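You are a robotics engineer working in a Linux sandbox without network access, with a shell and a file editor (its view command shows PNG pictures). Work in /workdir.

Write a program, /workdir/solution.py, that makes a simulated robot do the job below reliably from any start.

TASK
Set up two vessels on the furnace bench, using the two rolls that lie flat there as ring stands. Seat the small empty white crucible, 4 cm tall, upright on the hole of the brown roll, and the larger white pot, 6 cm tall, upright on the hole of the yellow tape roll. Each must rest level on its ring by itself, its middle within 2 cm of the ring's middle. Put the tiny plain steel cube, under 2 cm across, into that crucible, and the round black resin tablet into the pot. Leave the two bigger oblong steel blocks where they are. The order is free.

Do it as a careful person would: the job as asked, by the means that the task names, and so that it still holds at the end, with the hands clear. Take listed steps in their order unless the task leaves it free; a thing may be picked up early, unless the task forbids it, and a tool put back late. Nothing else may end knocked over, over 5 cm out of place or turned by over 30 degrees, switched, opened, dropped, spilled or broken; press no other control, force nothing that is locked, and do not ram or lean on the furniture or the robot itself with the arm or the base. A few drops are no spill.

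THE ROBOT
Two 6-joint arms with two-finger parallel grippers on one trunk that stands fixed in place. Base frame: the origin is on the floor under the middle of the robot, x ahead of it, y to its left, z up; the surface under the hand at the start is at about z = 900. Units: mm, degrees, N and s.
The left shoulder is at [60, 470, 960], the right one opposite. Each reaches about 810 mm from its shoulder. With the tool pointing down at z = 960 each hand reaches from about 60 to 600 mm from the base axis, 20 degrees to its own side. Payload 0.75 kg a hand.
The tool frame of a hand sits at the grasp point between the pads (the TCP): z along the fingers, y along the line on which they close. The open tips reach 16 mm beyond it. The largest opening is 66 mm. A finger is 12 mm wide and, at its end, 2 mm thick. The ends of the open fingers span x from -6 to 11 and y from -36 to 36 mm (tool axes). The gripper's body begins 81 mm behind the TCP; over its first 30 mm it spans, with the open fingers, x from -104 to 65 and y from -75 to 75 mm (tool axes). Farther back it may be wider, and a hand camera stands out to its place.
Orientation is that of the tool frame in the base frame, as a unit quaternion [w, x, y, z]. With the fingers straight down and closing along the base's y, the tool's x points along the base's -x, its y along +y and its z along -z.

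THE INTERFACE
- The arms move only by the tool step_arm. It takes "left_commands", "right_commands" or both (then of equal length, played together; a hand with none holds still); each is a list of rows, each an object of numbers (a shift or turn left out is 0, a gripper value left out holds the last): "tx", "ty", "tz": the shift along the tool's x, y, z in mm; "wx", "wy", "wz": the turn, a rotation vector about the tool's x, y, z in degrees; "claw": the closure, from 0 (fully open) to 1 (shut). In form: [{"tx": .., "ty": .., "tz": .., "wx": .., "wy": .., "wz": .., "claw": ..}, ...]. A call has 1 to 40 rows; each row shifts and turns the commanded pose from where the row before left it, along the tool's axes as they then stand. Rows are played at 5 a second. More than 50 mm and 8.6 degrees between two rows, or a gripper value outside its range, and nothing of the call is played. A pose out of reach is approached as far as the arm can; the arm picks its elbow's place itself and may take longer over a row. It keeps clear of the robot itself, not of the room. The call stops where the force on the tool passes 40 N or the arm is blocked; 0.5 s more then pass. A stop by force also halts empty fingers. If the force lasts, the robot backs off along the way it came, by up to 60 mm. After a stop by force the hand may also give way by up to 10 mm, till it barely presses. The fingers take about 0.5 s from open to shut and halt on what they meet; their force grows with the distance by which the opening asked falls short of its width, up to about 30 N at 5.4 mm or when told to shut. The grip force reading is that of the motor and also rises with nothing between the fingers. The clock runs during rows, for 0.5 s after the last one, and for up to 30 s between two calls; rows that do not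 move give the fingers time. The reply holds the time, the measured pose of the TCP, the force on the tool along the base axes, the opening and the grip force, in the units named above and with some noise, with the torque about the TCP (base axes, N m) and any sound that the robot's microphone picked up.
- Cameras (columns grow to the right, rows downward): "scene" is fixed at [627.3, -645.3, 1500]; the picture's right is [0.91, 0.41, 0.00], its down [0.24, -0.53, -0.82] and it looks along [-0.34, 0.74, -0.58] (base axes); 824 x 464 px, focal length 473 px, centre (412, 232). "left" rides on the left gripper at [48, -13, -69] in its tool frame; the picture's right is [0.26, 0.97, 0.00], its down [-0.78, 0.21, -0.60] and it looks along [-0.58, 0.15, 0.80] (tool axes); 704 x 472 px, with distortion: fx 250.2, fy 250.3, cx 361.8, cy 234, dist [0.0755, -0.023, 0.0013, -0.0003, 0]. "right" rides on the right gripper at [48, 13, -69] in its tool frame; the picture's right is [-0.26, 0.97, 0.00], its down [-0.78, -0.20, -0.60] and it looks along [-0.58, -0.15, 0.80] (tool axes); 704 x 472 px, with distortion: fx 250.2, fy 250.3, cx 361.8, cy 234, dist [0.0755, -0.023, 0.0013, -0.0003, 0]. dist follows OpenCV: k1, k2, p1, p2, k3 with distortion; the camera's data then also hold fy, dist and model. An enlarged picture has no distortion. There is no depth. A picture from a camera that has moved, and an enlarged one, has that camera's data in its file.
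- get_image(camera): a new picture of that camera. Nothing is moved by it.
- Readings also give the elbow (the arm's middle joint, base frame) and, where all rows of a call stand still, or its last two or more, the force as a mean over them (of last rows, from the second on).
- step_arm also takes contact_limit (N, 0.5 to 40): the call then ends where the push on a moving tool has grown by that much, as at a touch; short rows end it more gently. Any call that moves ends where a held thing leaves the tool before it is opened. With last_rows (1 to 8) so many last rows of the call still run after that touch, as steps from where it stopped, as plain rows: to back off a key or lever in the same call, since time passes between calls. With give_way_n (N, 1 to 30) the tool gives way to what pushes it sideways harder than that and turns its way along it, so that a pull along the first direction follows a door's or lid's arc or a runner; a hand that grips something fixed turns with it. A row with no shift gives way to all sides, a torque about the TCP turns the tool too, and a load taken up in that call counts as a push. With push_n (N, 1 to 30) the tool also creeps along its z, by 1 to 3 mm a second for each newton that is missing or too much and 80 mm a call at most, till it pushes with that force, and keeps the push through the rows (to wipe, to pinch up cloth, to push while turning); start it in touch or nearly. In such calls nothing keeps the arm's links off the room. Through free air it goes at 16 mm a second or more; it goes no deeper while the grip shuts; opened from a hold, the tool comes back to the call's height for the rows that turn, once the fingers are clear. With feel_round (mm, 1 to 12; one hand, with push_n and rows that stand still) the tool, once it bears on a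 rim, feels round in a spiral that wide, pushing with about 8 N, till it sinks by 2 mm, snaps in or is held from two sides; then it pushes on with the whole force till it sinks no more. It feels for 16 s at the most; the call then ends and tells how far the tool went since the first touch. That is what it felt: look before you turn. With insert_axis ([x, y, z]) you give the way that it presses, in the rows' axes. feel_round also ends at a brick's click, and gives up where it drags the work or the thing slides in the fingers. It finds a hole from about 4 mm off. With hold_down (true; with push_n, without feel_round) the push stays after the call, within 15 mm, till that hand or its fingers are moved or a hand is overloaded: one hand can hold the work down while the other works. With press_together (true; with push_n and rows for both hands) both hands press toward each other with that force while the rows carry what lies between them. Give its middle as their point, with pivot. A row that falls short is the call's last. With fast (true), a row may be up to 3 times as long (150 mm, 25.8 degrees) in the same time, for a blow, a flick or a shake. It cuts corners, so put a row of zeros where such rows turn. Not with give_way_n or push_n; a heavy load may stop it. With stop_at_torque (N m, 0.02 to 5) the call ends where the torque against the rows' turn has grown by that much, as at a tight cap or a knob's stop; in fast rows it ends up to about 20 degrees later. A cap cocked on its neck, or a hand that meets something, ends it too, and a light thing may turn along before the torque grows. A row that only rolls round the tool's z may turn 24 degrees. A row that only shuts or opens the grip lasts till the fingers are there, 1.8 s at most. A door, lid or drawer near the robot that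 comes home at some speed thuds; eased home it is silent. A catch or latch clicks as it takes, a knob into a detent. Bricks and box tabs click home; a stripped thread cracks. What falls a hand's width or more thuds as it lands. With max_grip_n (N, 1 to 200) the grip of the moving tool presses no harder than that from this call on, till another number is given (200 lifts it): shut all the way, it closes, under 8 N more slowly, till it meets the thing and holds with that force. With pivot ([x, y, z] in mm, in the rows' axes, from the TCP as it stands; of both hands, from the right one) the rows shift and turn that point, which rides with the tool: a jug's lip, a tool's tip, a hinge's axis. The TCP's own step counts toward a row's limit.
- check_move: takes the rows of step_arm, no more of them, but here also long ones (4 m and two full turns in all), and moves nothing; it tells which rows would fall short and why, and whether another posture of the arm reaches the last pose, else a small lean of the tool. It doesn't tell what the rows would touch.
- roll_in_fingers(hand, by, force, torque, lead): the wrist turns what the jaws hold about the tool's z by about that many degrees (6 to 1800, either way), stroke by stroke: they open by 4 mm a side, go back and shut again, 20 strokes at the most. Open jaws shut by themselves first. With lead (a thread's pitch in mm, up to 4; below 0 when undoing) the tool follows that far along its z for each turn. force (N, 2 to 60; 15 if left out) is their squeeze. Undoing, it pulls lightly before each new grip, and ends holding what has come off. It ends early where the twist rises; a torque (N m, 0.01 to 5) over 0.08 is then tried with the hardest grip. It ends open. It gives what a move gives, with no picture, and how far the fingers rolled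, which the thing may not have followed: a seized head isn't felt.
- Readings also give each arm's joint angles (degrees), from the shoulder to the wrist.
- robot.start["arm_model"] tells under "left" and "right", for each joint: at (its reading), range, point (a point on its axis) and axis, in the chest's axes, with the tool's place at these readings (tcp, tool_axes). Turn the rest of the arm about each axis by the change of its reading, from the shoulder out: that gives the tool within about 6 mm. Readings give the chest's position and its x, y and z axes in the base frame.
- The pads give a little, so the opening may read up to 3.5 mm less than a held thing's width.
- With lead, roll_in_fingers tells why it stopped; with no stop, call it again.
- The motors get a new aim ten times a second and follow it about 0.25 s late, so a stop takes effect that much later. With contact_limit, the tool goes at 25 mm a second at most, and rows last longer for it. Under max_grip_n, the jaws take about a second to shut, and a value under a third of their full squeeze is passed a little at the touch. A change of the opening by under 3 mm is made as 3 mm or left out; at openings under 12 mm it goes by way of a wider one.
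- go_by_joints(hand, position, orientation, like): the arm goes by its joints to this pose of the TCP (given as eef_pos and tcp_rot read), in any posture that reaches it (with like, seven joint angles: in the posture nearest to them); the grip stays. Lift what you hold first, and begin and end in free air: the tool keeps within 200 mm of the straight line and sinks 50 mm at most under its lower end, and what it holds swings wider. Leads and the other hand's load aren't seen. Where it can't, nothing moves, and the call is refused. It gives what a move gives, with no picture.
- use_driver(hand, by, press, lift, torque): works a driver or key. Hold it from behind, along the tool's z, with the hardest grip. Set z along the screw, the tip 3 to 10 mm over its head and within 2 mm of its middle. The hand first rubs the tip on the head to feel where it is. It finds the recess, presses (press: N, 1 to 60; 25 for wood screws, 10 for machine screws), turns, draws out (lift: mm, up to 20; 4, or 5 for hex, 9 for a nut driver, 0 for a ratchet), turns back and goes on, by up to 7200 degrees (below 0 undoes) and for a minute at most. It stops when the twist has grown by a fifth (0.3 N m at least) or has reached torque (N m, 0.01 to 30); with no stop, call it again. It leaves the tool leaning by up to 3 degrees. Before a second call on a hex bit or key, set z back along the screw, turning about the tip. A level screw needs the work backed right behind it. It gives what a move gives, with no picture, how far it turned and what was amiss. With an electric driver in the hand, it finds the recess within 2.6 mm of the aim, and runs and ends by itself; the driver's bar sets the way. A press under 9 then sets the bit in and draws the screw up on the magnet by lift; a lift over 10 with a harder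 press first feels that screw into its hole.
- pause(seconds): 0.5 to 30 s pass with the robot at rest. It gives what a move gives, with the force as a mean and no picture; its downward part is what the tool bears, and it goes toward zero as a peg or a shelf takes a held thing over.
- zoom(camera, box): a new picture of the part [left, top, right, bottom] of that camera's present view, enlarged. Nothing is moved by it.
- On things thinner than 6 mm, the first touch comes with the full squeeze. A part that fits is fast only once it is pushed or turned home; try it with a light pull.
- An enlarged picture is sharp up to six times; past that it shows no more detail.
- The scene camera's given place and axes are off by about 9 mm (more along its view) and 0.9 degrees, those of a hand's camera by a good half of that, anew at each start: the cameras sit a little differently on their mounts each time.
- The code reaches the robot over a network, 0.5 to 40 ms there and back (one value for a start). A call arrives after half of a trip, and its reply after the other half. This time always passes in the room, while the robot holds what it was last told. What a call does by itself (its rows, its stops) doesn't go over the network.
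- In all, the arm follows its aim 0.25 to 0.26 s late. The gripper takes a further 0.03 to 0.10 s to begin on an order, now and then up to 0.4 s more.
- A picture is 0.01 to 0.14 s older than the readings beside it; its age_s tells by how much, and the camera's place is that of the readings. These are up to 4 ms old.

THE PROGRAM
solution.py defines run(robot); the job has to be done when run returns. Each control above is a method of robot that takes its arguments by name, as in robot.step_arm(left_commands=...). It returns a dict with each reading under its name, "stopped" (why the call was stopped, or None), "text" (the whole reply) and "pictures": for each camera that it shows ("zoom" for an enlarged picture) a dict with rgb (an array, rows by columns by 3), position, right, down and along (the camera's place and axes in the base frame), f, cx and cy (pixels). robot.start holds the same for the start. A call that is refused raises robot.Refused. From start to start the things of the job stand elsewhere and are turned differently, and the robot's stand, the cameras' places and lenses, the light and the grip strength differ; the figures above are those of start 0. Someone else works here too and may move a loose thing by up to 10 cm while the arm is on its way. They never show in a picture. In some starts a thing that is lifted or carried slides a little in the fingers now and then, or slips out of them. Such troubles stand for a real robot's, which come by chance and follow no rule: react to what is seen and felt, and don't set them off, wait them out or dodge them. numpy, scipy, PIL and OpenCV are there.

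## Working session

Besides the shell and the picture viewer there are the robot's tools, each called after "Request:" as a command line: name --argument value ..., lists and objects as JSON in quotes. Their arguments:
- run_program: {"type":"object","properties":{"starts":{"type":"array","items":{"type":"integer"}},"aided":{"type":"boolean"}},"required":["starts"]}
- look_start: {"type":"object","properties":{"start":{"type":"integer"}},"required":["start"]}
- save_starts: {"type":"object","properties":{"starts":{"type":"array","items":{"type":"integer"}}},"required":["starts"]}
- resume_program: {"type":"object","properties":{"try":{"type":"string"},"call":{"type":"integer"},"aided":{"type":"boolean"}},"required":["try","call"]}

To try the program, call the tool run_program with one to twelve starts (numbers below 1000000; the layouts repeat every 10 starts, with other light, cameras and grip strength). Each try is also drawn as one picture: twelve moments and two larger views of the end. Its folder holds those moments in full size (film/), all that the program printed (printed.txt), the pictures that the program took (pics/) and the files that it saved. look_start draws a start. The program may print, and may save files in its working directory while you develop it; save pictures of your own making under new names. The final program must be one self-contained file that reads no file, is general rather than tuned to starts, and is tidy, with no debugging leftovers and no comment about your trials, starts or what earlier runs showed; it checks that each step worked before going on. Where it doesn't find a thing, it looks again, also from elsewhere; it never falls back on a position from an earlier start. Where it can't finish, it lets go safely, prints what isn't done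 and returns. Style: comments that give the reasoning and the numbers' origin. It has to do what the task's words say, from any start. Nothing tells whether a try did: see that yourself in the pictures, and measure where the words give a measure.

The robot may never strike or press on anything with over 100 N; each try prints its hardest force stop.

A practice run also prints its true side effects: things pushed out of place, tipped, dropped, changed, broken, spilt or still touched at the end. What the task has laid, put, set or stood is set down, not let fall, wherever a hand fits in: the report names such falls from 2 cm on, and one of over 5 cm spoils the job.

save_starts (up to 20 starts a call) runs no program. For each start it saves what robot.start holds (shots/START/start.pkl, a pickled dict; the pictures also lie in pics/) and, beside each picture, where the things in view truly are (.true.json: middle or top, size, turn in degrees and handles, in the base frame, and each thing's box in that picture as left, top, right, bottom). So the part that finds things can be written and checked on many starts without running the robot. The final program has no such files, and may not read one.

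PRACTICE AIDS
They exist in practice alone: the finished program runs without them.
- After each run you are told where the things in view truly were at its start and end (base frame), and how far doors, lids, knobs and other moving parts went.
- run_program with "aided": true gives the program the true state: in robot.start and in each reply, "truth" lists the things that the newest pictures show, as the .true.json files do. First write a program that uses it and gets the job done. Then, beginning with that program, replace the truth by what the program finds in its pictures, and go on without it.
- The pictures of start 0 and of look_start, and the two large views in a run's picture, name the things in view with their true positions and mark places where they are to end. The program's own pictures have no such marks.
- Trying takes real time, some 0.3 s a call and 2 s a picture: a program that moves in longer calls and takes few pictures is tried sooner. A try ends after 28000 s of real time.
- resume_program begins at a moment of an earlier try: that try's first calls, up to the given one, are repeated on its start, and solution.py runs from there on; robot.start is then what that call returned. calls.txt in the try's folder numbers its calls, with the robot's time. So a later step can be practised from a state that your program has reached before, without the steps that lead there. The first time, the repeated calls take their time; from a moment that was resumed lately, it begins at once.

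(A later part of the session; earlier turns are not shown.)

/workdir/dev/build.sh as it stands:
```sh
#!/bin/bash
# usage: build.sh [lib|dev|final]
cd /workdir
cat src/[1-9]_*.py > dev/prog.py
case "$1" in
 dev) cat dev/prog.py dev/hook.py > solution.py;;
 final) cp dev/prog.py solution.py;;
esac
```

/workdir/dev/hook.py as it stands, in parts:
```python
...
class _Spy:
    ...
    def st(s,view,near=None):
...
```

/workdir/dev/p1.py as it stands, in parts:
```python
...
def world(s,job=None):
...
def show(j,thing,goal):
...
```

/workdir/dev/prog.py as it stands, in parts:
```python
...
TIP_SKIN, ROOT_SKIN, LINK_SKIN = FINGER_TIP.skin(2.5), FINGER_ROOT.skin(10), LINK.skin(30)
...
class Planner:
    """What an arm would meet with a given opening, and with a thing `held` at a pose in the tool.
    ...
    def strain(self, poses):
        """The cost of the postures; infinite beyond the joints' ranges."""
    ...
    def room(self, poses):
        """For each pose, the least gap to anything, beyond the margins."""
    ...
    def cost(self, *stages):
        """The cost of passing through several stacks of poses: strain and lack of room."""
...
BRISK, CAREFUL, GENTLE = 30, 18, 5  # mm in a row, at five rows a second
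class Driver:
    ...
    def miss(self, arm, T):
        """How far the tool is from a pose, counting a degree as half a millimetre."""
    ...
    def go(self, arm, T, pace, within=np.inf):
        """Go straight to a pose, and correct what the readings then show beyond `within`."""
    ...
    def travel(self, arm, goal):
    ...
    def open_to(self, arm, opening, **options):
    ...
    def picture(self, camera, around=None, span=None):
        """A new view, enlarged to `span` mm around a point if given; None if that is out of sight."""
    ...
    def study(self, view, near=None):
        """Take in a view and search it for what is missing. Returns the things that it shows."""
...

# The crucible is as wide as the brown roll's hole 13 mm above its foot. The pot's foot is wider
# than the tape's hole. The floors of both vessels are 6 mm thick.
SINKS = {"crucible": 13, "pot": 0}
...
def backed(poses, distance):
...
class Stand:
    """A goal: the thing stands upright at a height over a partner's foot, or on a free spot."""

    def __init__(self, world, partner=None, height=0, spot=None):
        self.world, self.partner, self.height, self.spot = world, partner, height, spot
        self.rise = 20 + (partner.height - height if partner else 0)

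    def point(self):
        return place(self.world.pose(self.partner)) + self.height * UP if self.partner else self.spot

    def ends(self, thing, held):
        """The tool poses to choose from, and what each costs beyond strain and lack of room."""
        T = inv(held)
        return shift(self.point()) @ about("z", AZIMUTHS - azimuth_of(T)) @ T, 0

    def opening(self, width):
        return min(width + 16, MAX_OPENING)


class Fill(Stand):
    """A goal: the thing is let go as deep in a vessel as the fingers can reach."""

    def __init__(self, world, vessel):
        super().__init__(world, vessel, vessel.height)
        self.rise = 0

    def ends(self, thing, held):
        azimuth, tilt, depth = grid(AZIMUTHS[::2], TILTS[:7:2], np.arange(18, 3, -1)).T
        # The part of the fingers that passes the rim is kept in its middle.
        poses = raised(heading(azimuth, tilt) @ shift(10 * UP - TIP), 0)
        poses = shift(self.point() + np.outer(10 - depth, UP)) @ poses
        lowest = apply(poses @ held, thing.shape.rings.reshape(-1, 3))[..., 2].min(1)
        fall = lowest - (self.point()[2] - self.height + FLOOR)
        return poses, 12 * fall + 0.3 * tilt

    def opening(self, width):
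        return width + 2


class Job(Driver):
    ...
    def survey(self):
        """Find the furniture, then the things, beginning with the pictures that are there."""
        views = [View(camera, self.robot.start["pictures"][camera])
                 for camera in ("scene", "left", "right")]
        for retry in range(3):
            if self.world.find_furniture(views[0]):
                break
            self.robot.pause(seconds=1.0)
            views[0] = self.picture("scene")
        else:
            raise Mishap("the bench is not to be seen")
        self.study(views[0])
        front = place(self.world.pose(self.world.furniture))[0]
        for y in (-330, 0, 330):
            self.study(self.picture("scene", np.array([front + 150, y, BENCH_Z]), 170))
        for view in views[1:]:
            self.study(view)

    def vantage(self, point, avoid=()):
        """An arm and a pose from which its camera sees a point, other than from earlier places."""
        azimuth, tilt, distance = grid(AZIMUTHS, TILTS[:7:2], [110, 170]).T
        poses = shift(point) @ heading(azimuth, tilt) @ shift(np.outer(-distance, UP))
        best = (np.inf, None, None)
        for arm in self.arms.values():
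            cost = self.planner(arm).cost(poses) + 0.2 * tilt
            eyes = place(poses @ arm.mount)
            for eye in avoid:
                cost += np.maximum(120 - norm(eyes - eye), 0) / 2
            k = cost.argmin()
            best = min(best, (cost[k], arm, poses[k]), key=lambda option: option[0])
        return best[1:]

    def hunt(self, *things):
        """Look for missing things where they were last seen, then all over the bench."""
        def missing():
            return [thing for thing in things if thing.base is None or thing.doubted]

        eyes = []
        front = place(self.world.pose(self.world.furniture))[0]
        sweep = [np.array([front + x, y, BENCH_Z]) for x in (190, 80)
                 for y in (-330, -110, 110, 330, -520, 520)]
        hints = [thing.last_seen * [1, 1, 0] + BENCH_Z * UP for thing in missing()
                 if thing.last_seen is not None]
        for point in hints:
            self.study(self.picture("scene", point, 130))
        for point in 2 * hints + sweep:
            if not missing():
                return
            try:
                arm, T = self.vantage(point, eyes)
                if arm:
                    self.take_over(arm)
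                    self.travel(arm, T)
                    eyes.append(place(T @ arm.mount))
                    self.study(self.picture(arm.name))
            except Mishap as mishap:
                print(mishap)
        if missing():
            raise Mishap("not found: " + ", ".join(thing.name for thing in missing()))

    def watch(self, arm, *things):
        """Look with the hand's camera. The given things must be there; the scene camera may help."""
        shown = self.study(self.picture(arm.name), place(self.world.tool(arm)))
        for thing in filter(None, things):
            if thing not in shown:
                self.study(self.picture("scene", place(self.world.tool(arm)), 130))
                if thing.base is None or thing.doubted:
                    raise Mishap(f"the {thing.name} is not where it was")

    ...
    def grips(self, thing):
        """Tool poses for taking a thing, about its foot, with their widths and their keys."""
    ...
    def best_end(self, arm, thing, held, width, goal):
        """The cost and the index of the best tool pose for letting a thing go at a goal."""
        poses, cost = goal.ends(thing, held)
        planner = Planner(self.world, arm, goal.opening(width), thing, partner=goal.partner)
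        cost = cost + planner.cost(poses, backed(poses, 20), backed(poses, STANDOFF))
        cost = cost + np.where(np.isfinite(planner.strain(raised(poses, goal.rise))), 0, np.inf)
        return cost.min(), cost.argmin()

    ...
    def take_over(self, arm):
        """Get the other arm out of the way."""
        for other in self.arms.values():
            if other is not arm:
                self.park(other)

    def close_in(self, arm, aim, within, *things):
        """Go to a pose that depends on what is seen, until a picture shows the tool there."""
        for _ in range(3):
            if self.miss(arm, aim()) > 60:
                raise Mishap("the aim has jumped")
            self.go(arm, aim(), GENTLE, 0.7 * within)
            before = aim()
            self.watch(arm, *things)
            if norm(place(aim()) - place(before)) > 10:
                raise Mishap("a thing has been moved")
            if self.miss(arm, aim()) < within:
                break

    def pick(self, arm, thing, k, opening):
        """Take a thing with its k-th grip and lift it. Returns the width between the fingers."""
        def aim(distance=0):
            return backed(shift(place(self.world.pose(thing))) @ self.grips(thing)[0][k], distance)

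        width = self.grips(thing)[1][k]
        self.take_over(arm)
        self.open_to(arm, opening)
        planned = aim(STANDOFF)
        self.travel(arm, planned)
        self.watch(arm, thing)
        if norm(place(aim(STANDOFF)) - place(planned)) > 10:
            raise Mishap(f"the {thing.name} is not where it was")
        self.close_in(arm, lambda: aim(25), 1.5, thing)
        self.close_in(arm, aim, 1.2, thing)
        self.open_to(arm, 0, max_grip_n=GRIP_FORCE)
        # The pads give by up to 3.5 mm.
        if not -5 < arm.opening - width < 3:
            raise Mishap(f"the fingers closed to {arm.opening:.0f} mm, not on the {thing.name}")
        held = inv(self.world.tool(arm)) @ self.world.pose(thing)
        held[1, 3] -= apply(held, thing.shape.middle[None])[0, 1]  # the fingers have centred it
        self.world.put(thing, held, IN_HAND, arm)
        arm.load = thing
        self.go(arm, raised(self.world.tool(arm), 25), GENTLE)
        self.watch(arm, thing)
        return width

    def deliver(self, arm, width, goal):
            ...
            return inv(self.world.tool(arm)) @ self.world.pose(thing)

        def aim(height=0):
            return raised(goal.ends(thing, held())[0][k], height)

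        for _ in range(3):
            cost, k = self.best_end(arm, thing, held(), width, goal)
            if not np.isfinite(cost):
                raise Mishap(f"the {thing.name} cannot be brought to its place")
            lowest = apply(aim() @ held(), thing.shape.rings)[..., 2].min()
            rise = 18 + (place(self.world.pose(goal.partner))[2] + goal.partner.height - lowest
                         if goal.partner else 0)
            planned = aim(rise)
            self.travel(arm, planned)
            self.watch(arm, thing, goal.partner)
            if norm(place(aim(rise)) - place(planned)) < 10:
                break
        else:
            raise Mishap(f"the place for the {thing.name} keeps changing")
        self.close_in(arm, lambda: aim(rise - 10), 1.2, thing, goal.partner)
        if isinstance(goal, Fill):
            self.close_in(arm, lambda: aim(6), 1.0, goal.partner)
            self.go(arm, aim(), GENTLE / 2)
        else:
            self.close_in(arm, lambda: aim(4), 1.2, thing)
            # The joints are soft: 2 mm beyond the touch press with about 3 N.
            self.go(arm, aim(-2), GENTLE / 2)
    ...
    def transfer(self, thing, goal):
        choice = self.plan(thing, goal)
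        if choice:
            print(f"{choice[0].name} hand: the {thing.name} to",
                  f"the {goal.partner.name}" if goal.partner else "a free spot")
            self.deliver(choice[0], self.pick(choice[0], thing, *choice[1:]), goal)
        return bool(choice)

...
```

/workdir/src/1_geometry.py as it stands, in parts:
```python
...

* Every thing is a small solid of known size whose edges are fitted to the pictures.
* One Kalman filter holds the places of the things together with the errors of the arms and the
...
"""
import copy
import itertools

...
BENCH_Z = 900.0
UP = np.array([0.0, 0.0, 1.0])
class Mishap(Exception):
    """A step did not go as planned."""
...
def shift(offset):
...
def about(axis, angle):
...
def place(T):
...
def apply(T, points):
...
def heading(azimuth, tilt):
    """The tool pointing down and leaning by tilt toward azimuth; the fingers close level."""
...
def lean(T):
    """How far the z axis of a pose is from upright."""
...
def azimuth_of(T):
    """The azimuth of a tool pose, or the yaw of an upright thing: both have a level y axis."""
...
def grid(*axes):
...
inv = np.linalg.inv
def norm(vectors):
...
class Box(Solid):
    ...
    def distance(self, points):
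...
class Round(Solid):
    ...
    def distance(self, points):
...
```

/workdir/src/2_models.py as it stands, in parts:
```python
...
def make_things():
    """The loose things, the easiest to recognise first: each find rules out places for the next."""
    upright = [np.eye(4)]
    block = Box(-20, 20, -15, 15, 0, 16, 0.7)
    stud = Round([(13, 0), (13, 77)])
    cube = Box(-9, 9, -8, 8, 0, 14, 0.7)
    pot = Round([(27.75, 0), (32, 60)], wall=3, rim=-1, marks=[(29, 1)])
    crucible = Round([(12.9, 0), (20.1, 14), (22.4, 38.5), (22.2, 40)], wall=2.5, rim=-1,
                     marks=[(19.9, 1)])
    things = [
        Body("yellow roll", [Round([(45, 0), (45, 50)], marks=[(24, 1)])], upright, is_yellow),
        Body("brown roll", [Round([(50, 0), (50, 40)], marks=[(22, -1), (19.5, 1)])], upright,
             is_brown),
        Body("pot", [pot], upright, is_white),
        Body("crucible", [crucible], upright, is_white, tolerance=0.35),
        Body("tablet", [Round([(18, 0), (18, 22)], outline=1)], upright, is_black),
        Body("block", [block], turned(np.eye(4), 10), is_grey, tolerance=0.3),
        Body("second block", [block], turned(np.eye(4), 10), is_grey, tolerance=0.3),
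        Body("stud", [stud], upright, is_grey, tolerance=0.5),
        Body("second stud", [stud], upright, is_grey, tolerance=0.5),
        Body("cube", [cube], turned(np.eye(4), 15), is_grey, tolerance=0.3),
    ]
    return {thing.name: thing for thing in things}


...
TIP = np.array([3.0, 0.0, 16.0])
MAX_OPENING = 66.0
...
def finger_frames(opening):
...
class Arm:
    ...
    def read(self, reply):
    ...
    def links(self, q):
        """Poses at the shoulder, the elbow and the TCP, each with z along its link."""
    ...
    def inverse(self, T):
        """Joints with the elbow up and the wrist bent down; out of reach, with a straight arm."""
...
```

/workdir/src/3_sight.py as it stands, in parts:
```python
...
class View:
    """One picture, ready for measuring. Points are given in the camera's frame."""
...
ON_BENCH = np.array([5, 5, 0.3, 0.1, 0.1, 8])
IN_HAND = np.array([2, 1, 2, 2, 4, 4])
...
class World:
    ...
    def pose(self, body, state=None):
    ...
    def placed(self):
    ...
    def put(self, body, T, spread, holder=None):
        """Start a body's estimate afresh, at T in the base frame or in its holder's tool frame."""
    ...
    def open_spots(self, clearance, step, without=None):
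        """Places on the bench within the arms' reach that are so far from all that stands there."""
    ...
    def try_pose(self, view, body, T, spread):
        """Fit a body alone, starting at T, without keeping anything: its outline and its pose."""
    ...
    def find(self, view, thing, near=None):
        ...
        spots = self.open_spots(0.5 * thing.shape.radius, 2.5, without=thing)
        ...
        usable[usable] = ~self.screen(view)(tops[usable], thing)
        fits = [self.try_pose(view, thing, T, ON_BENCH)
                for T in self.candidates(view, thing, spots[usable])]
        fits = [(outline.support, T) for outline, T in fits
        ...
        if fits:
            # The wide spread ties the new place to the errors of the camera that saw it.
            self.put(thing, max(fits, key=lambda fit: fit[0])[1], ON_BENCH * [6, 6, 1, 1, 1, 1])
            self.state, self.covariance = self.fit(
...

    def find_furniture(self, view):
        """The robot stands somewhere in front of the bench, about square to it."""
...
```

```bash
        k=(t['name'],tuple(np.round(np.array(t.get('centre',[0,0,0]))/20)))
        if k in seen or t['name'] not in NAMES or abs(t['centre'][1])>620: continue
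        seen.add(k)
        for n in NAMES[t['name']]:
            if w.things[n].base is None: w.put(w.things[n],P.shift(t['centre'][:2]+[900])@P.about('z',t['yaw']),np.zeros(6)); break
    for a in w.arms.values(): a.joints=a.inverse(P.shift([220,a.shoulder[1],1120])@P.heading(0,0))
    return j
def show(j,thing,goal):
    t0=time.time(); c=j.plan(thing,goal); w=j.world
    if not c: print('  ',thing.name,'NONE %.1fs'%(time.time()-t0)); return
    arm,k,op=c; G,W,_=j.grips(thing); T=P.shift(P.place(w.pose(thing)))@G[k]; held=P.inv(T)@w.pose(thing); cost,e=j.best_end(arm,thing,held,W[k],goal); E=goal.ends(thing,held)[0][e]
    low=P.apply(E@held,thing.shape.rings)[...,2].min()
    f=lambda T:'az %4.0f tilt %2.0f q %s'%(P.azimuth_of(T),180-P.lean(T),arm.inverse(T).round(0)[2:])
    print('  ',thing.name,arm.name,'op %.0f'%op,f(T),'room %.1f'%P.Planner(w,arm,op,partner=thing).room(np.array([P.backed(T,d) for d in(0,8,16,28)])).min(),'->',f(E),'low %.1f'%(low-900),'%.1fs'%(time.time()-t0))
if __name__=='__main__':
  for s in map(int,sys.argv[1:]):
    j=world(s); print(s)
    for names in P.PAIRS:
        c,v,r=(j.things[n] for n in names)
        if c.base is not None: show(j,c,P.Fill(j.world,v))
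        c.base=None
        show(j,v,P.Stand(j.world,r,r.height-P.SINKS[v.name]))
E
export OMP_NUM_THREADS=1 OPENBLAS_NUM_THREADS=1; python p1.py 0 1 2 3 4 5 6 7 8 9
```

```text
0
   cube right op 42 az  -49 tilt 30 q [ 98. -33.  67. 102.] room 3.1 -> az  120 tilt  0 q [ 74.   0.  79. -79.] low 17.6 4.0s
   crucible right op 66 az   -0 tilt 45 q [109. -56.  45.  92.] room 9.8 -> az   30 tilt 45 q [ 56. -20.  41.  28.] low 27.0 0.8s
   tablet NONE 2.2s
   pot left op 66 az   -0 tilt 40 q [119.  49.  45. -88.] room 1.4 -> az  -75 tilt 40 q [114. -29.  34.  44.] low 50.0 0.7s
1
   cube right op 42 az   -7 tilt 45 q [126. -67.  22.  86.] room 1.7 -> az   -0 tilt  0 q [134.  -0.  67.  11.] low 17.7 1.1s
   crucible right op 66 az   15 tilt 35 q [157.   9.  37. -15.] room 9.7 -> az   -0 tilt 35 q [105. -34.  46.  64.] low 27.0 0.7s
   tablet left op 60 az  -30 tilt 50 q [ 83.  57.  45. -87.] room 10.7 -> az  -60 tilt 10 q [109.  -3.  61.  17.] low 23.6 5.0s
   pot left op 66 az  -60 tilt 30 q [128. -18.  34.  32.] room 1.0 -> az  -60 tilt 30 q [77. -5. 52. 10.] low 50.0 1.2s
2
   cube NONE 5.1s
   crucible right op 66 az   45 tilt 45 q [102.  52.  35. -77.] room 8.0 -> az   15 tilt 45 q [ 88. -35.  33.  50.] low 27.0 0.5s
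   tablet NONE 2.2s
   pot left op 66 az  -15 tilt 35 q [107.  27.  34. -45.] room 1.2 -> az  -30 tilt 35 q [ 75.  14.  48. -25.] low 50.0 0.7s
3
   cube NONE 0.1s
   crucible right op 66 az  105 tilt 55 q [ 102.   54.   81. -124.] room 9.8 -> az   30 tilt 55 q [ 50. -21.  30.  26.] low 27.0 0.6s
   tablet NONE 1.4s
   pot left op 66 az   15 tilt 40 q [118.  49.  48. -91.] room 1.4 -> az   -0 tilt 40 q [ 60.  36.  65. -66.] low 50.0 0.8s
4
   cube NONE 0.2s
   crucible right op 66 az   30 tilt 20 q [128.   4.  44.  -9.] room 9.6 -> az   30 tilt 20 q [76. -3. 60.  9.] low 27.0 0.7s
   tablet NONE 2.3s
   pot right op 66 az   60 tilt 45 q [53.  0. 37. -0.] room 1.4 -> az   45 tilt 45 q [72. -3. 34.  4.] low 50.0 1.0s
5
   cube NONE 6.2s
   crucible right op 66 az  -15 tilt 55 q [109. -70.  54. 112.] room 9.8 -> az   30 tilt 55 q [ 50. -28.  33.  35.] low 27.0 0.5s
   tablet NONE 3.9s
   pot left op 66 az   15 tilt 45 q [ 130.   59.   46. -101.] room 1.4 -> az  -30 tilt 45 q [122.  42.  30. -59.] low 50.0 0.7s
6
   cube right op 42 az   42 tilt 35 q [ 79.   6.  36. -10.] room 2.7 -> az   30 tilt  0 q [76.  0. 79. -2.] low 17.9 4.3s
   crucible right op 66 az   -0 tilt 40 q [112. -44.  35.  70.] room 9.7 -> az   45 tilt 40 q [55.  0. 45. -0.] low 27.0 0.4s
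   tablet left op 60 az  -45 tilt 40 q [ 46.  10.  46. -16.] room 7.7 -> az  -90 tilt  0 q [89. -0. 76. 56.] low 24.4 1.0s
   pot left op 66 az  -45 tilt 30 q [118. -14.  34.  25.] room 1.0 -> az  -45 tilt 30 q [97.  3. 45. -6.] low 50.0 0.8s
7
   cube right op 42 az   35 tilt 25 q [121.  10.  35. -20.] room 3.4 -> az   30 tilt  0 q [97. -0. 71. 13.] low 18.4 5.0s
   crucible right op 66 az   15 tilt 40 q [128. -49.  34.  77.] room 9.7 -> az   -0 tilt 40 q [ 60. -36.  61.  65.] low 27.0 0.7s
   tablet left op 60 az  -75 tilt 40 q [ 81. -16.  31.  23.] room 11.0 -> az  -30 tilt  0 q [113.  -0.  71.   5.] low 24.5 4.4s
   pot left op 66 az  -45 tilt 35 q [141. -33.  33.  55.] room 1.2 -> az  -45 tilt 35 q [126.  -2.  35.   4.] low 50.0 0.9s
8
   cube right op 42 az   37 tilt 30 q [113. -12.  30.  20.] room 3.1 -> az   60 tilt  0 q [ 67.   0.  82. -32.] low 17.6 7.6s
   crucible NONE 0.4s
   tablet NONE 2.9s
   pot NONE 0.4s
9
   cube right op 42 az  -19 tilt 25 q [118. -16.  37.  34.] room 3.4 -> az   -0 tilt  0 q [115.   0.  67.  -7.] low 18.4 4.4s
   crucible right op 66 az  -15 tilt 30 q [138. -12.  32.  21.] room 9.7 -> az   30 tilt 30 q [58. -7. 57. 14.] low 27.0 0.6s
   tablet NONE 0.6s
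   pot left op 66 az  -15 tilt 40 q [114.  42.  31. -64.] room 1.4 -> az  -60 tilt 40 q [82. -6. 37.  9.] low 50.0 0.7s
```

```bash
cd /workdir/dev
cat > p2.py <<'E'
from p1 import *
def why(pl,poses):
    frames=(*pl.arm.links(pl.arm.inverse(poses))[:2],poses); best=(99,)
    for i,(solid,T,m) in enumerate(pl.obstacles):
        for k,(link,cloud,own) in enumerate(pl.parts):
            g=solid.distance(P.apply(T@frames[link],cloud)).min()-m-own
            if g<best[0]: best=(round(g,1),'obs',i,'part',k)
    return best
for a in sys.argv[1:]:
    s,n,g=a.split(':'); j=world(int(s)); w=j.world; thing=j.things[n]; G,W,L=j.grips(thing); T=w.pose(thing); poses=P.shift(P.place(T))@G
    goal=P.Fill(w,j.things[g]) if n in('cube','tablet') else P.Stand(w,j.things[g+' roll'],j.things[g+' roll'].height-P.SINKS[n])
    print(a,P.place(T),{t.name[:8]:P.place(w.pose(t))[:2].astype(int).tolist() for t in w.placed()})
    for arm in w.arms.values():
        pl=P.Planner(w,arm,min(66,W.max()+10),partner=thing); st=np.isfinite(pl.strain(poses)); c=pl.cost(*(P.backed(poses,d) for d in(0,8,16,28,45)))
        print('  ',arm.name,'reach',st.sum(),'free',np.isfinite(c).sum(),'tilts',np.unique((180-P.lean(poses[np.isfinite(c)])).round()))
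        if st.any() and not np.isfinite(c).any():
            r=np.min([pl.room(P.backed(poses[st],d)) for d in(0,16,45)],0); k=r.argmax(); print('     best',r[k],P.azimuth_of(poses[st][k]),180-P.lean(poses[st][k]),why(pl,np.array([P.backed(poses[st][k],d) for d in(0,16,45)])))
        k=c.argmin(); E,_=goal.ends(thing,P.inv(poses[k])@T); pl=P.Planner(w,arm,goal.opening(W[k]),thing,partner=goal.partner); st=np.isfinite(pl.strain(E))
        print('     end reach',st.sum(),'free',np.isfinite(pl.cost(E,P.backed(E,20),P.backed(E,45))).sum())
E
export OMP_NUM_THREADS=1 OPENBLAS_NUM_THREADS=1; python p2.py 0:tablet:pot 2:cube:crucible 2:tablet:pot 3:cube:crucible 4:cube:crucible 4:tablet:pot 5:cube:crucible 5:tablet:pot 8:crucible:brown 8:pot:yellow
```

```text
0:tablet:pot [419. -68. 900.] {'yellow r': [305, 89], 'brown ro': [548, 8], 'pot': [382, 197], 'crucible': [427, -158], 'tablet': [419, -68], 'block': [340, -159], 'second b': [340, -9], 'stud': [320, 400], 'cube': [456, -287]}
   left reach 55 free 23 tilts [25. 30. 35. 40. 45. 50.]
     end reach 660 free 0
   right reach 200 free 112 tilts [ 0.  5. 10. 15. 20. 25. 30. 35. 40. 45. 50.]
     end reach 0 free 0
2:cube:crucible [ 498. -340.  900.] {'yellow r': [481, 56], 'brown ro': [542, -131], 'pot': [459, 187], 'crucible': [571, -327], 'tablet': [397, -132], 'block': [440, -194], 'second b': [440, -44], 'stud': [430, 450], 'second s': [420, 350], 'cube': [498, -340]}
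   left reach 0 free 0 tilts []
     end reach 0 free 0
   right reach 82 free 60 tilts [ 0.  5. 10. 15. 20. 25. 30. 35. 40. 45.]
     end reach 555 free 0
2:tablet:pot [ 397. -132.  900.] {'yellow r': [481, 56], 'brown ro': [542, -131], 'pot': [459, 187], 'crucible': [571, -327], 'tablet': [397, -132], 'block': [440, -194], 'second b': [440, -44], 'stud': [430, 450], 'second s': [420, 350], 'cube': [498, -340]}
   left reach 33 free 20 tilts [35. 40. 45. 50. 55. 60. 65.]
     end reach 630 free 0
   right reach 252 free 199 tilts [ 0.  5. 10. 15. 20. 25. 30. 35. 40. 45. 50. 55. 60. 65.]
     end reach 0 free 0
3:cube:crucible [ 541. -267.  900.] {'yellow r': [484, 40], 'brown ro': [621, -3], 'pot': [424, 269], 'crucible': [429, -288], 'tablet': [415, -129], 'block': [390, -188], 'second b': [390, -38], 'stud': [370, 350], 'second s': [380, 450], 'cube': [541, -267]}
   left reach 0 free 0 tilts []
     end reach 0 free 0
   right reach 74 free 0 tilts []
     best -9.690244506148947 -9.999999999999996 40.0 (np.float64(-9.7), 'obs', 19, 'part', 2)
     end reach 660 free 309
4:cube:crucible [ 537. -311.  900.] {'yellow r': [500, -2], 'brown ro': [490, -144], 'pot': [411, 138], 'crucible': [367, -331], 'tablet': [364, -131], 'block': [390, -226], 'second b': [390, -76], 'stud': [380, 450], 'second s': [370, 350], 'cube': [537, -311]}
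   left reach 0 free 0 tilts []
     end reach 0 free 0
   right reach 80 free 1 tilts [45.]
     end reach 660 free 275
4:tablet:pot [ 364. -131.  900.] {'yellow r': [500, -2], 'brown ro': [490, -144], 'pot': [411, 138], 'crucible': [367, -331], 'tablet': [364, -131], 'block': [390, -226], 'second b': [390, -76], 'stud': [380, 450], 'second s': [370, 350], 'cube': [537, -311]}
   left reach 39 free 29 tilts [30. 35. 40. 45. 50. 55. 60. 65.]
     end reach 641 free 0
   right reach 264 free 203 tilts [ 0.  5. 10. 15. 20. 25. 30. 35. 40. 45. 50. 55. 60. 65.]
     end reach 0 free 0
5:cube:crucible [ 371. -150.  900.] {'yellow r': [345, 143], 'brown ro': [584, 34], 'pot': [400, 307], 'crucible': [465, -211], 'tablet': [282, 10], 'block': [389, -100], 'second b': [389, 50], 'stud': [320, 400], 'second s': [330, 500], 'cube': [371, -150]}
   left reach 10 free 2 tilts [35.]
     end reach 0 free 0
   right reach 102 free 66 tilts [ 0.  5. 10. 15. 20. 25. 30. 35. 40. 45.]
     end reach 637 free 0
5:tablet:pot [282.  10. 900.] {'yellow r': [345, 143], 'brown ro': [584, 34], 'pot': [400, 307], 'crucible': [465, -211], 'tablet': [282, 10], 'block': [389, -100], 'second b': [389, 50], 'stud': [320, 400], 'second s': [330, 500], 'cube': [371, -150]}
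   left reach 228 free 168 tilts [ 0.  5. 10. 15. 20. 25. 30. 35. 40. 45. 50. 55. 60. 65.]
     end reach 660 free 0
   right reach 212 free 173 tilts [ 0.  5. 10. 15. 20. 25. 30. 35. 40. 45. 50. 55. 60. 65.]
     end reach 0 free 0
8:crucible:brown [ 503. -239.  900.] {'yellow r': [456, 168], 'brown ro': [630, 40], 'pot': [497, 323], 'crucible': [503, -239], 'tablet': [399, 1], 'block': [440, -86], 'second b': [440, 64], 'stud': [420, 350], 'second s': [430, 450], 'cube': [379, -139]}
   left reach 0 free 0 tilts []
     end reach 0 free 0
   right reach 237 free 157 tilts [ 0.  5. 10. 15. 20. 25. 30. 35. 40. 45. 50. 55. 60.]
     end reach 0 free 0
8:pot:yellow [497. 323. 900.] {'yellow r': [456, 168], 'brown ro': [630, 40], 'pot': [497, 323], 'crucible': [503, -239], 'tablet': [399, 1], 'block': [440, -86], 'second b': [440, 64], 'stud': [420, 350], 'second s': [430, 450], 'cube': [379, -139]}
   left reach 522 free 0 tilts []
     best -7.893858165678489 45.00000000000001 60.000000000000014 (np.float64(-7.9), 'obs', 23, 'part', 7)
     end reach 22 free 0
   right reach 0 free 0 tilts []
     end reach 0 free 0
```

```bash
cd /workdir; cat > src/5_job.py <<'E'


# ---------------------------------------------------------------------------------------------
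# Ways to take a thing and places to leave it.
# ---------------------------------------------------------------------------------------------

# For each thing: heights of the fingertips above its foot, and the best tilt of the tool.
# The vessels are held above their centres of mass. The pot's rim is only 2 mm narrower than the
# open hand, so it is taken aslant and lower down. The contents are held near their tops, so that
# they reach down into the vessels, which the fingers can enter by about 15 mm only.
GRIPS = {"cube": ((6, 8), 0), "tablet": ((18,), 0), "crucible": ((30,), 20), "pot": ((32, 26), 40)}
PINCH_DEPTH = 10  # where the open hand has no room, a vessel is pinched by its wall, this far down
AZIMUTHS, TILTS = np.arange(0, 360, 15), np.arange(-30, 66, 5)
GRIP_FORCE = 15   # N; some thirty times the weight of these things
STANDOFF = 45     # the hand stops and looks this far from a thing

# The crucible is as wide as the brown roll's hole 13 mm above its foot. The pot's foot is wider
# than the tape's hole. The floors of both vessels are 6 mm thick.
SINKS = {"crucible": 13, "pot": 0}
FLOOR = 6

Transfer = collections.namedtuple("Transfer", "cost thing goal arm grip width opening")
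IMPOSSIBLE = Transfer(np.inf, *[None] * 6)


def backed(poses, distance):
    return poses @ shift(-distance * UP)


def raised(poses, height):
    return shift(height * UP) @ poses


def grips(thing):
    """Kinds of grip: tool poses in the thing's frame that differ in azimuth only, the width
    between the fingers, and a cost."""
    heights, best_tilt = GRIPS[thing.name]
    shape = thing.shape
    for tilt in TILTS:
        tool = heading(0, tilt) @ shift(-TIP)
        cost = 0.2 * abs(tilt - best_tilt)
        for rank, height in enumerate(heights):
            T = raised(tool, height)
            if isinstance(shape, Box):
                yield about("z", [0, 180]) @ T, 2 * shape.half[1], cost + 4 * rank
                yield about("z", [90, 270]) @ T, 2 * shape.half[0], cost + 4 * rank
            else:
                width = 2 * np.interp(height, shape.heights, shape.radii)
                yield about("z", AZIMUTHS) @ T, width, cost + 4 * rank
        if shape.wall and abs(tilt) <= 40:
            # A slanting finger crosses the wall on a chord; its middle is put on the radius.
            ahead = 0.6 * PINCH_DEPTH * np.tan(np.radians(tilt))
            for side in (-1, 1):
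                at = [ahead, side * (shape.radii[-1] - shape.wall), thing.height - PINCH_DEPTH]
                yield about("z", AZIMUTHS) @ shift(at) @ tool, shape.wall + 1, 40 + 0.3 * abs(tilt)


class Stand:
    """A goal: the thing stands upright on a free spot, or at a height over a partner's foot."""

    def __init__(self, world, partner=None, height=0, spot=None):
        self.world, self.partner, self.height, self.spot = world, partner, height, spot

    def point(self):
        return place(self.world.pose(self.partner)) + self.height * UP if self.partner else self.spot

    def opening(self, width):
        return min(width + 16, MAX_OPENING)

    def ends(self, thing, held, width):
        """Tool poses for letting go, and what each costs beyond strain and lack of room."""
        T = inv(held)
        return shift(self.point()) @ about("z", AZIMUTHS - azimuth_of(T)) @ T, 0


class Fill(Stand):
    """A goal: the thing is let go as deep in a vessel as the fingers can reach."""

    def __init__(self, world, vessel):
        super().__init__(world, vessel)

    def opening(self, width):
        return width + 2

    def ends(self, thing, held, width):
        # The part of the fingers that is 10 mm behind their tips is kept on the vessel's axis.
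        tilts, heights = np.arange(-20, 31, 10), self.partner.height + np.arange(-12, 12, 0.5)
        poses = shift(np.outer(heights, UP)) @ (heading(0, tilts) @ shift(10 * UP - TIP))[:, None]
        skin = np.concatenate(apply(np.array(finger_frames(self.opening(width))), TIP_SKIN))
        fits = self.partner.shape.distance(apply(poses, skin)).min(-1) > 1.1
        poses = about("z", AZIMUTHS)[:, None] @ poses[np.arange(len(tilts)), fits.argmax(1)]
        poses = poses.reshape(-1, 4, 4)
        fall = apply(poses @ held, thing.shape.middle[None])[:, 0, 2] - thing.height / 2 - FLOOR
        return shift(self.point()) @ poses, 8 * fall + 0.3 * lean(poses @ held)


def best_end(world, arm, thing, held, width, goal):
    """The cost and the index of the best tool pose for letting a thing go at a goal."""
    poses, cost = goal.ends(thing, held, width)
    planner = Planner(world, arm, goal.opening(width), thing, partner=goal.partner)
    cost = cost + planner.cost(poses, backed(poses, 20), backed(poses, STANDOFF))
    cost += Planner(world, arm, width, thing).cost(raised(poses, 38)) / 4
    return cost.min(), cost.argmin()


def plan(world, thing, goal):
    """The cheapest way for one hand to take a thing to a goal."""
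    kinds, starts = list(grips(thing)), []
    for arm, width in itertools.product(world.arms.values(), {kind[1] for kind in kinds}):
        batch = [kind for kind in kinds if kind[1] == width]
        poses = world.pose(thing) @ np.concatenate([kind[0] for kind in batch])
        lift = Planner(world, arm, width, thing).cost(raised(poses, 25)) / 4
        # The fingers come 12 mm clear of the thing on each side; where it is tight, 5 mm.
        for opening in {min(width + spare, MAX_OPENING) for spare in (24, 10)}:
            stages = [backed(poses, distance) for distance in (0, 8, 16, 28, STANDOFF)]
            costs = lift + Planner(world, arm, opening, partner=thing).cost(*stages)
            starts += [Transfer(cost.min() + extra, thing, goal, arm, kind[cost.argmin()], width,
                                opening)
                       for (kind, _, extra), cost in zip(batch, np.split(costs, len(batch)))]
    best = IMPOSSIBLE
    for start in sorted(starts, key=lambda start: start.cost):
        if start.cost < best.cost:
            end = best_end(world, start.arm, thing, inv(start.grip), start.width, goal)[0]
            if start.cost + end < best.cost:
                best = start._replace(cost=start.cost + end)
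    return best


def plan_from(world, moved, point, thing, goal):
    """The same, supposing that something stood at another point."""
    base = moved.base
    moved.base = shift(point - place(world.pose(moved))) @ base
    transfer = plan(world, thing, goal)
    moved.base = base
    return transfer


def free_spots(world, thing):
    """Goals on the open bench, well back from its edge, beginning where both arms reach best."""
    spots = world.open_spots(thing.shape.radius + 20, 15, without=thing)
    spots = spots[apply(inv(world.pose(world.furniture)), spots)[:, 0] > 55]
    reach = np.max([norm(spots - arm.shoulder) for arm in world.arms.values()], 0)
    chosen = []
    for spot in spots[np.argsort(reach)]:
        if len(chosen) < 6 and all(norm(spot - other) > 55 for other in chosen):
            chosen.append(spot)
    return [Stand(world, spot=spot) for spot in chosen]


def next_transfer(world, content, vessel, roll, seated):
    """The next move for one vessel.

    It is best filled on the bench and seated then. Where no hand can do that well, it is seated
    first, or is moved to a spot from which the rest can be done.
    """
    seat = Stand(world, roll, roll.height - SINKS[vessel.name])
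    wanted = (vessel, seat) if content.inside is vessel else (content, Fill(world, vessel))
    best = plan(world, *wanted)
    detours = [(seat, 25)] if content.inside is not vessel and not seated else []
    for goal, extra in detours + [(spot, 70) for spot in free_spots(world, vessel)]:
        if np.isfinite(best.cost) and not goal.partner:
            break
        then = plan_from(world, vessel, goal.point(), *wanted).cost + extra
        if then < best.cost:
            first = plan(world, vessel, goal)
            best = first._replace(cost=then) if first.arm else best
    return best


# ---------------------------------------------------------------------------------------------
# The job.
# ---------------------------------------------------------------------------------------------

PAIRS = (("cube", "crucible", "brown roll"), ("tablet", "pot", "yellow roll"))


class Job(Driver):

    # Finding things.

    def survey(self):
        """Find the furniture, then the things, beginning with the pictures that are there."""
        views = [View(camera, self.robot.start["pictures"][camera])
                 for camera in ("scene", "left", "right")]
        for retry in range(3):
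            if self.world.find_furniture(views[0]):
                break
            self.robot.pause(seconds=1.0)
            views[0] = self.picture("scene")
        else:
            raise Mishap("the bench is not to be seen")
        self.study(views[0])
        front = place(self.world.pose(self.world.furniture))[0]
        for y in (-330, 0, 330):
            self.study(self.picture("scene", np.array([front + 150, y, BENCH_Z]), 170))
        for view in views[1:]:
            self.study(view)

    def vantage(self, point, avoid=()):
        """An arm and a pose from which its camera sees a point, other than from earlier places."""
        azimuth, tilt, distance = grid(AZIMUTHS, [0, 15, 30, 45], [110, 170]).T
        poses = shift(point) @ heading(azimuth, tilt) @ shift(np.outer(-distance, UP))
        best = (np.inf, None, None)
        for arm in self.arms.values():
            cost = self.planner(arm).cost(poses) + 0.2 * tilt
            eyes = place(poses @ arm.mount)
            for eye in avoid:
                cost += np.maximum(120 - norm(eyes - eye), 0) / 2
            k = cost.argmin()
            best = min(best, (cost[k], arm, poses[k]), key=lambda option: option[0])
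        return best[1:]

    def hunt(self, *things):
        """Look for missing things where they were last seen, then all over the bench."""
        def missing():
            return [thing for thing in things
                    if not thing.inside and (thing.base is None or thing.doubted)]

        eyes = []
        front = place(self.world.pose(self.world.furniture))[0]
        sweep = [np.array([front + x, y, BENCH_Z]) for x in (190, 80)
                 for y in (-330, -110, 110, 330, -520, 520)]
        hints = [thing.last_seen * [1, 1, 0] + BENCH_Z * UP for thing in missing()
                 if thing.last_seen is not None]
        for point in hints:
            self.study(self.picture("scene", point, 130))
        for point in 2 * hints + sweep:
            if not missing():
                return
            try:
                arm, T = self.vantage(point, eyes)
                if arm:
                    self.take_over(arm)
                    self.travel(arm, T)
                    eyes.append(place(T @ arm.mount))
                    self.study(self.picture(arm.name))
            except Mishap as mishap:
                print(mishap)
        if missing():
            raise Mishap("not found: " + ", ".join(thing.name for thing in missing()))

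    def watch(self, arm, *things):
        """Look with the hand's camera. The given things must be there; the scene camera may help."""
        shown = self.study(self.picture(arm.name), place(self.world.tool(arm)))
        for thing in filter(None, things):
            if thing not in shown:
                self.study(self.picture("scene", place(self.world.tool(arm)), 130))
                if thing.base is None or thing.doubted:
                    raise Mishap(f"the {thing.name} is not where it was")

    # Handling things.

    def park(self, arm):
        T = shift([220, arm.shoulder[1], BENCH_Z + 220]) @ heading(0, 0)
        if self.miss(arm, T) > 30:
            self.travel(arm, T)

    def take_over(self, arm):
        """Get the other arm out of the way."""
        for other in self.arms.values():
            if other is not arm:
                self.park(other)

    def close_in(self, arm, aim, within, *things):
        """Go to a pose that depends on what is seen, until a picture shows the tool there."""
        for _ in range(3):
            self.go(arm, aim(), GENTLE, 0.7 * within)
            before = aim()
            self.watch(arm, *things)
            if norm(place(aim()) - place(before)) > 10:
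                raise Mishap("a thing has been moved")
            if self.miss(arm, aim()) < within:
                break

    def pick(self, transfer):
        """Take a thing and lift it."""
        arm, thing = transfer.arm, transfer.thing

        def aim(distance=0):
            return backed(self.world.pose(thing) @ transfer.grip, distance)

        self.take_over(arm)
        self.open_to(arm, transfer.opening)
        planned = aim(STANDOFF)
        self.travel(arm, planned)
        self.watch(arm, thing)
        if norm(place(aim(STANDOFF)) - place(planned)) > 10:
            raise Mishap(f"the {thing.name} is not where it was")
        self.close_in(arm, lambda: aim(25), 1.5, thing)
        self.close_in(arm, aim, 1.2, thing)
        self.open_to(arm, 0, max_grip_n=GRIP_FORCE)
        # The pads give by up to 3.5 mm.
        if not -5 < arm.opening - transfer.width < 3:
            raise Mishap(f"the fingers closed to {arm.opening:.0f} mm, not on the {thing.name}")
        self.world.put(thing, inv(transfer.grip), IN_HAND, arm)
        arm.load = thing
        self.go(arm, raised(self.world.tool(arm), 25), GENTLE)
        self.watch(arm, thing)

    def deliver(self, arm, width, goal):
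        thing = arm.load

        def held():
            return inv(self.world.tool(arm)) @ self.world.pose(thing)

        def aim(height=0):
            return raised(goal.ends(thing, held(), width)[0][k], height)

        for _ in range(3):
            cost, k = best_end(self.world, arm, thing, held(), width, goal)
            if not np.isfinite(cost):
                raise Mishap(f"the {thing.name} cannot be brought to its place")
            lowest = apply(aim() @ held(), thing.shape.rings)[..., 2].min()
            rise = 18 + (place(self.world.pose(goal.partner))[2] + goal.partner.height - lowest
                         if goal.partner else 0)
            planned = aim(rise)
            self.travel(arm, planned)
            self.watch(arm, thing, goal.partner)
            if norm(place(aim(rise)) - place(planned)) < 10:
                break
        else:
            raise Mishap(f"the place for the {thing.name} keeps changing")
        self.close_in(arm, lambda: aim(rise - 10), 1.2, thing, goal.partner)
        if isinstance(goal, Fill):
            self.close_in(arm, lambda: aim(6), 1.0, goal.partner)
            self.go(arm, aim(), GENTLE / 2)
        else:
            self.close_in(arm, lambda: aim(4), 1.2, thing)
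            # The joints are soft: 2 mm beyond the touch press with about 3 N.
            self.go(arm, aim(-2), GENTLE / 2)
        self.watch(arm)
        T = self.world.pose(thing)
        self.open_to(arm, goal.opening(width))
        arm.load = None
        if isinstance(goal, Fill):
            thing.base = thing.holder = None
            thing.inside = goal.partner
        else:
            self.world.put(thing, shift(goal.point()) @ about("z", azimuth_of(T)),
                           [3, 3, 2, 3, 3, 0])
        self.go(arm, backed(self.world.tool(arm), STANDOFF), GENTLE)
        self.watch(arm)

    def carry_out(self, transfer):
        goal = transfer.goal
        print(f"{transfer.arm.name} hand: the {transfer.thing.name} to",
              f"the {goal.partner.name}" if goal.partner else "a free spot")
        self.pick(transfer)
        self.deliver(transfer.arm, transfer.width, goal)

    def seated(self, vessel, roll):
        if vessel.base is None or roll.base is None:
            return False
        T = self.world.pose(vessel)
        offset = place(T) - place(self.world.pose(roll))
        return norm(offset[:2]) < 10 and offset[2] > 15

    def work(self):
        self.survey()
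        for names in PAIRS:
            content, vessel, roll = (self.things[name] for name in names)
            for _ in range(4):
                self.hunt(content, vessel, roll)
                seated = self.seated(vessel, roll)
                if seated and content.inside:
                    break
                self.carry_out(next_transfer(self.world, content, vessel, roll, seated))
        for arm in self.arms.values():
            self.park(arm)


def run(robot):
    Job(robot).work()
E
python - <<'E'
p='/workdir/src/1_geometry.py'; s=open(p).read()
s=s.replace("import copy\n","import collections\nimport copy\n"); open(p,'w').write(s)
p='/workdir/src/3_sight.py'; s=open(p).read()
s=s.replace('''        fits = [self.try_pose(view, thing, T, ON_BENCH)
''','''        spread = ON_BENCH * [1, 1, 1, 1, 1, isinstance(thing.shape, Box)]
        fits = [self.try_pose(view, thing, T, spread)
''').replace("[1], ON_BENCH * [6, 6, 1, 1, 1, 1])","[1], spread * [6, 6, 1, 1, 1, 1])"); open(p,'w').write(s)
p='/workdir/dev/p1.py'; s=open(p).read()
s=s[:s.index("def show(")]+'''def show(j,t):
    w=j.world; arm=t.arm; thing=t.thing; T=w.pose(thing)@t.grip; held=P.inv(t.grip); cost,e=P.best_end(w,arm,thing,held,t.width,t.goal); E=t.goal.ends(thing,held,t.width)[0][e]
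    fall=P.apply(E@held,thing.shape.middle[None])[0,2]-thing.height/2-6-t.goal.point()[2]
    f=lambda T:'az %4.0f tilt %3.0f q %s'%(P.azimuth_of(T),np.degrees(np.arctan2((P.about('z',-P.azimuth_of(T))@T)[0,2],-T[2,2])),arm.inverse(T).round(0)[2:])
    print('  ',thing.name,'>',t.goal.partner.name if t.goal.partner else t.goal.spot,arm.name,'c %.0f w %.0f op %.0f'%(t.cost,t.width,t.opening),f(T),'room %.1f'%P.Planner(w,arm,t.opening,partner=thing).room(np.array([P.backed(T,d) for d in(0,8,16,28)])).min(),'->',f(E),'fall %.1f'%fall if isinstance(t.goal,P.Fill) else '',end=' ')
if __name__=='__main__':
  for s in map(int,sys.argv[1:]):
    j=world(s); print(s); w=j.world
    for names in P.PAIRS:
        c,v,r=(j.things[n] for n in names)
        for _ in range(4):
            seated=j.seated(v,r)
            if seated and c.inside: break
            t0=time.time(); t=P.next_transfer(w,c,v,r,seated)
            if not t.arm: print('   NONE',names); break
            show(j,t); print('%.1fs'%(time.time()-t0),flush=True)
            if isinstance(t.goal,P.Fill): c.inside=v; c.base=None
            else: w.put(v,P.shift(t.goal.point()),np.zeros(6))
'''
open(p,'w').write(s)
E
dev/build.sh dev; cd dev; export OMP_NUM_THREADS=1 OPENBLAS_NUM_THREADS=1; (python p1.py 0 1 2 3 4 > /tmp/a.txt 2>&1 &  python p1.py 5 6 7 8 9 > /tmp/b.txt 2>&1; wait); cat /tmp/a.txt /tmp/b.txt
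```

```text
0
   cube > crucible right c 180 w 16 op 40 az  -49 tilt  30 q [ 98. -33.  67. 102.] room 3.1 -> az   30 tilt  10 q [85. -2. 65. 12.] fall 14.2 8.6s
   crucible > brown roll right c 25 w 43 op 66 az   11 tilt  45 q [114. -57.  34.  83.] room 9.8 -> az   30 tilt  45 q [ 56. -20.  41.  28.]  1.7s
   pot > yellow roll left c 268 w 60 op 66 az   -5 tilt  40 q [121.  49.  40. -83.] room 1.4 -> az  -75 tilt  40 q [114. -29.  34.  44.]  8.9s
   tablet > pot left c 243 w 36 op 60 az  -61 tilt  30 q [55. -4. 53.  7.] room 11.0 -> az  -60 tilt  10 q [83. -1. 74.  3.] fall 24.6 5.0s
1
   cube > crucible right c 212 w 18 op 28 az   -7 tilt  45 q [126. -67.  22.  86.] room 2.0 -> az   15 tilt   0 q [134.   0.  67.  -4.] fall 14.8 1.7s
   crucible > brown roll right c 16 w 43 op 66 az   12 tilt  35 q [157.   3.  37.  -5.] room 9.7 -> az   -0 tilt  35 q [105. -34.  46.  64.]  2.4s
   tablet > pot left c 235 w 36 op 60 az  -76 tilt  20 q [61. -3. 62.  9.] room 11.0 -> az  -45 tilt  10 q [109.   0.  61.  -1.] fall 24.3 12.1s
   pot > yellow roll left c 26 w 60 op 66 az  -31 tilt  30 q [128.  18.  34. -33.] room 1.0 -> az  -60 tilt  30 q [77. -5. 52. 10.]  2.1s
2
   crucible > brown roll right c 209 w 43 op 66 az   44 tilt  45 q [103.  52.  34. -76.] room 8.2 -> az   15 tilt  45 q [ 88. -35.  33.  50.]  22.0s
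   cube > crucible right c 184 w 16 op 40 az   90 tilt   0 q [ 84.   0.  73. -73.] room 5.5 -> az   30 tilt  20 q [56. -2. 68.  6.] fall 16.2 10.8s
   pot > yellow roll left c 308 w 60 op 66 az  -52 tilt  35 q [108. -24.  32.  39.] room 1.2 -> az  -15 tilt  35 q [ 70.  24.  56. -46.]  7.1s
   tablet > pot left c 283 w 36 op 60 az  -61 tilt  40 q [52. -0. 42.  0.] room 11.0 -> az  -30 tilt  30 q [ 63.  10.  60. -20.] fall 28.4 2.7s
3
   crucible > [360.  35. 900.] right c 304 w 43 op 66 az   32 tilt  20 q [113.   3.  46.  -9.] room 9.6 -> az   60 tilt  20 q [63.  0. 62. -1.]  2.6s
   cube > crucible right c 234 w 16 op 40 az  170 tilt -30 q [  94.  -28.   45. -123.] room 1.0 -> az   60 tilt  20 q [62.  0. 63. -1.] fall 17.7 0.9s
   crucible > brown roll right c 35 w 43 op 66 az   -0 tilt  55 q [ 70. -59.  68.  98.] room 9.8 -> az   30 tilt  55 q [ 50. -21.  30.  26.]  2.3s
   tablet > pot left c 344 w 36 op 60 az  -64 tilt  40 q [48. -5. 44.  8.] room 8.7 -> az  180 tilt -20 q [108.  14.  54. 139.] fall 31.6 4.2s
   pot > yellow roll left c 37 w 60 op 66 az   17 tilt  40 q [118.  49.  50. -93.] room 1.4 -> az   -0 tilt  40 q [ 60.  36.  65. -66.]  1.5s
4
   NONE ('cube', 'crucible', 'brown roll')
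   tablet > pot left c 303 w 36 op 60 az  -71 tilt  35 q [51. -7. 50. 13.] room 9.1 -> az  180 tilt -10 q [ 80.   8.  72. 131.] fall 28.2 6.9s
   pot > yellow roll right c 24 w 60 op 66 az   58 tilt  45 q [53. -3. 37.  4.] room 1.4 -> az   45 tilt  45 q [72. -3. 34.  4.]  1.6s
5
   crucible > [355. -20. 900.] right c 228 w 43 op 66 az   -0 tilt  45 q [113. -57.  37.  86.] room 9.8 -> az   30 tilt  45 q [101. -50.  33.  73.]  32.5s
   cube > crucible right c 158 w 16 op 26 az   16 tilt  10 q [96. -6. 60. 35.] room 4.0 -> az   60 tilt  10 q [66.  1. 72. -4.] fall 14.2 17.4s
   crucible > brown roll left c 35 w 43 op 66 az   15 tilt  55 q [  57.   55.   84. -102.] room 9.8 -> az  -15 tilt  55 q [ 64.  48.  36. -62.]  2.5s
   pot > yellow roll left c 261 w 60 op 66 az   16 tilt  45 q [ 130.   59.   47. -102.] room 1.3 -> az  -30 tilt  45 q [122.  42.  30. -59.]  13.9s
   tablet > pot left c 236 w 36 op 60 az  -60 tilt   0 q [64.  0. 82. -4.] room 11.0 -> az  -75 tilt   0 q [78. -0. 86. 26.] fall 24.0 7.5s
6
   cube > crucible right c 175 w 18 op 42 az   42 tilt  20 q [57.  2. 63. -7.] room 3.8 -> az   45 tilt   0 q [ 76.   0.  78. -17.] fall 14.6 4.0s
   crucible > brown roll right c 19 w 43 op 66 az    1 tilt  40 q [113. -44.  34.  68.] room 9.7 -> az   45 tilt  40 q [55.  0. 45. -0.]  1.6s
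   tablet > pot left c 267 w 36 op 46 az  -53 tilt  40 q [47.  1. 45. -2.] room 4.0 -> az   -0 tilt  10 q [ 97.   6.  66. -38.] fall 25.1 3.3s
   pot > yellow roll left c 25 w 60 op 66 az  -43 tilt  30 q [119. -12.  33.  21.] room 1.0 -> az  -45 tilt  30 q [97.  3. 45. -6.]  1.7s
7
   cube > crucible right c 161 w 16 op 40 az  -55 tilt   0 q [99. -0. 68. 79.] room 5.5 -> az   45 tilt   0 q [97.  0. 71. -2.] fall 14.5 16.6s
   crucible > brown roll right c 24 w 43 op 66 az   15 tilt  40 q [128. -49.  34.  77.] room 9.7 -> az   -0 tilt  40 q [ 60. -36.  61.  65.]  2.0s
   tablet > pot left c 238 w 36 op 60 az  -58 tilt  25 q [ 61.   4.  57. -10.] room 11.0 -> az  -30 tilt  10 q [120.  -1.  60.   6.] fall 24.4 9.5s
   pot > yellow roll left c 25 w 60 op 66 az  -45 tilt  35 q [141. -33.  33.  55.] room 1.2 -> az  -45 tilt  35 q [126.  -2.  35.   4.]  1.8s
8
   cube > crucible right c 157 w 16 op 40 az   37 tilt  10 q [94. -2. 59. 11.] room 4.6 -> az   45 tilt  10 q [ 79.   3.  67. -20.] fall 14.2 18.2s
   NONE ('cube', 'crucible', 'brown roll')
   pot > [500. -10. 900.] left c 344 w 4 op 28 az  135 tilt -30 q [ 110.  -22.   42. -137.] room 1.9 -> az  105 tilt -30 q [  50.  -16.   63. -146.]  14.2s
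   tablet > pot right c 274 w 36 op 60 az   51 tilt  30 q [81. -3. 42.  6.] room 11.0 -> az   45 tilt  30 q [53. -1. 58.  2.] fall 28.3 9.2s
   pot > yellow roll left c 28 w 60 op 66 az  -30 tilt  45 q [ 71.  29.  34. -41.] room 1.4 -> az  -15 tilt  45 q [108.  41.  34. -60.]  1.3s
9
   cube > crucible right c 163 w 16 op 26 az   71 tilt  10 q [100.  11.  65. -81.] room 4.0 -> az   -0 tilt  10 q [122.   2.  56.  -8.] fall 14.2 16.6s
   crucible > brown roll right c 12 w 43 op 66 az  -19 tilt  30 q [138. -16.  34.  30.] room 9.7 -> az   30 tilt  30 q [58. -7. 57. 14.]  1.6s
   pot > yellow roll left c 273 w 60 op 66 az  -12 tilt  40 q [113.  44.  34. -68.] room 1.4 -> az  -60 tilt  40 q [82. -6. 37.  9.]  5.5s
   tablet > pot right c 248 w 36 op 60 az   33 tilt  20 q [133.   1.  41.  -2.] room 11.0 -> az   60 tilt  20 q [62.  3. 71. -8.] fall 26.1 3.0s
```

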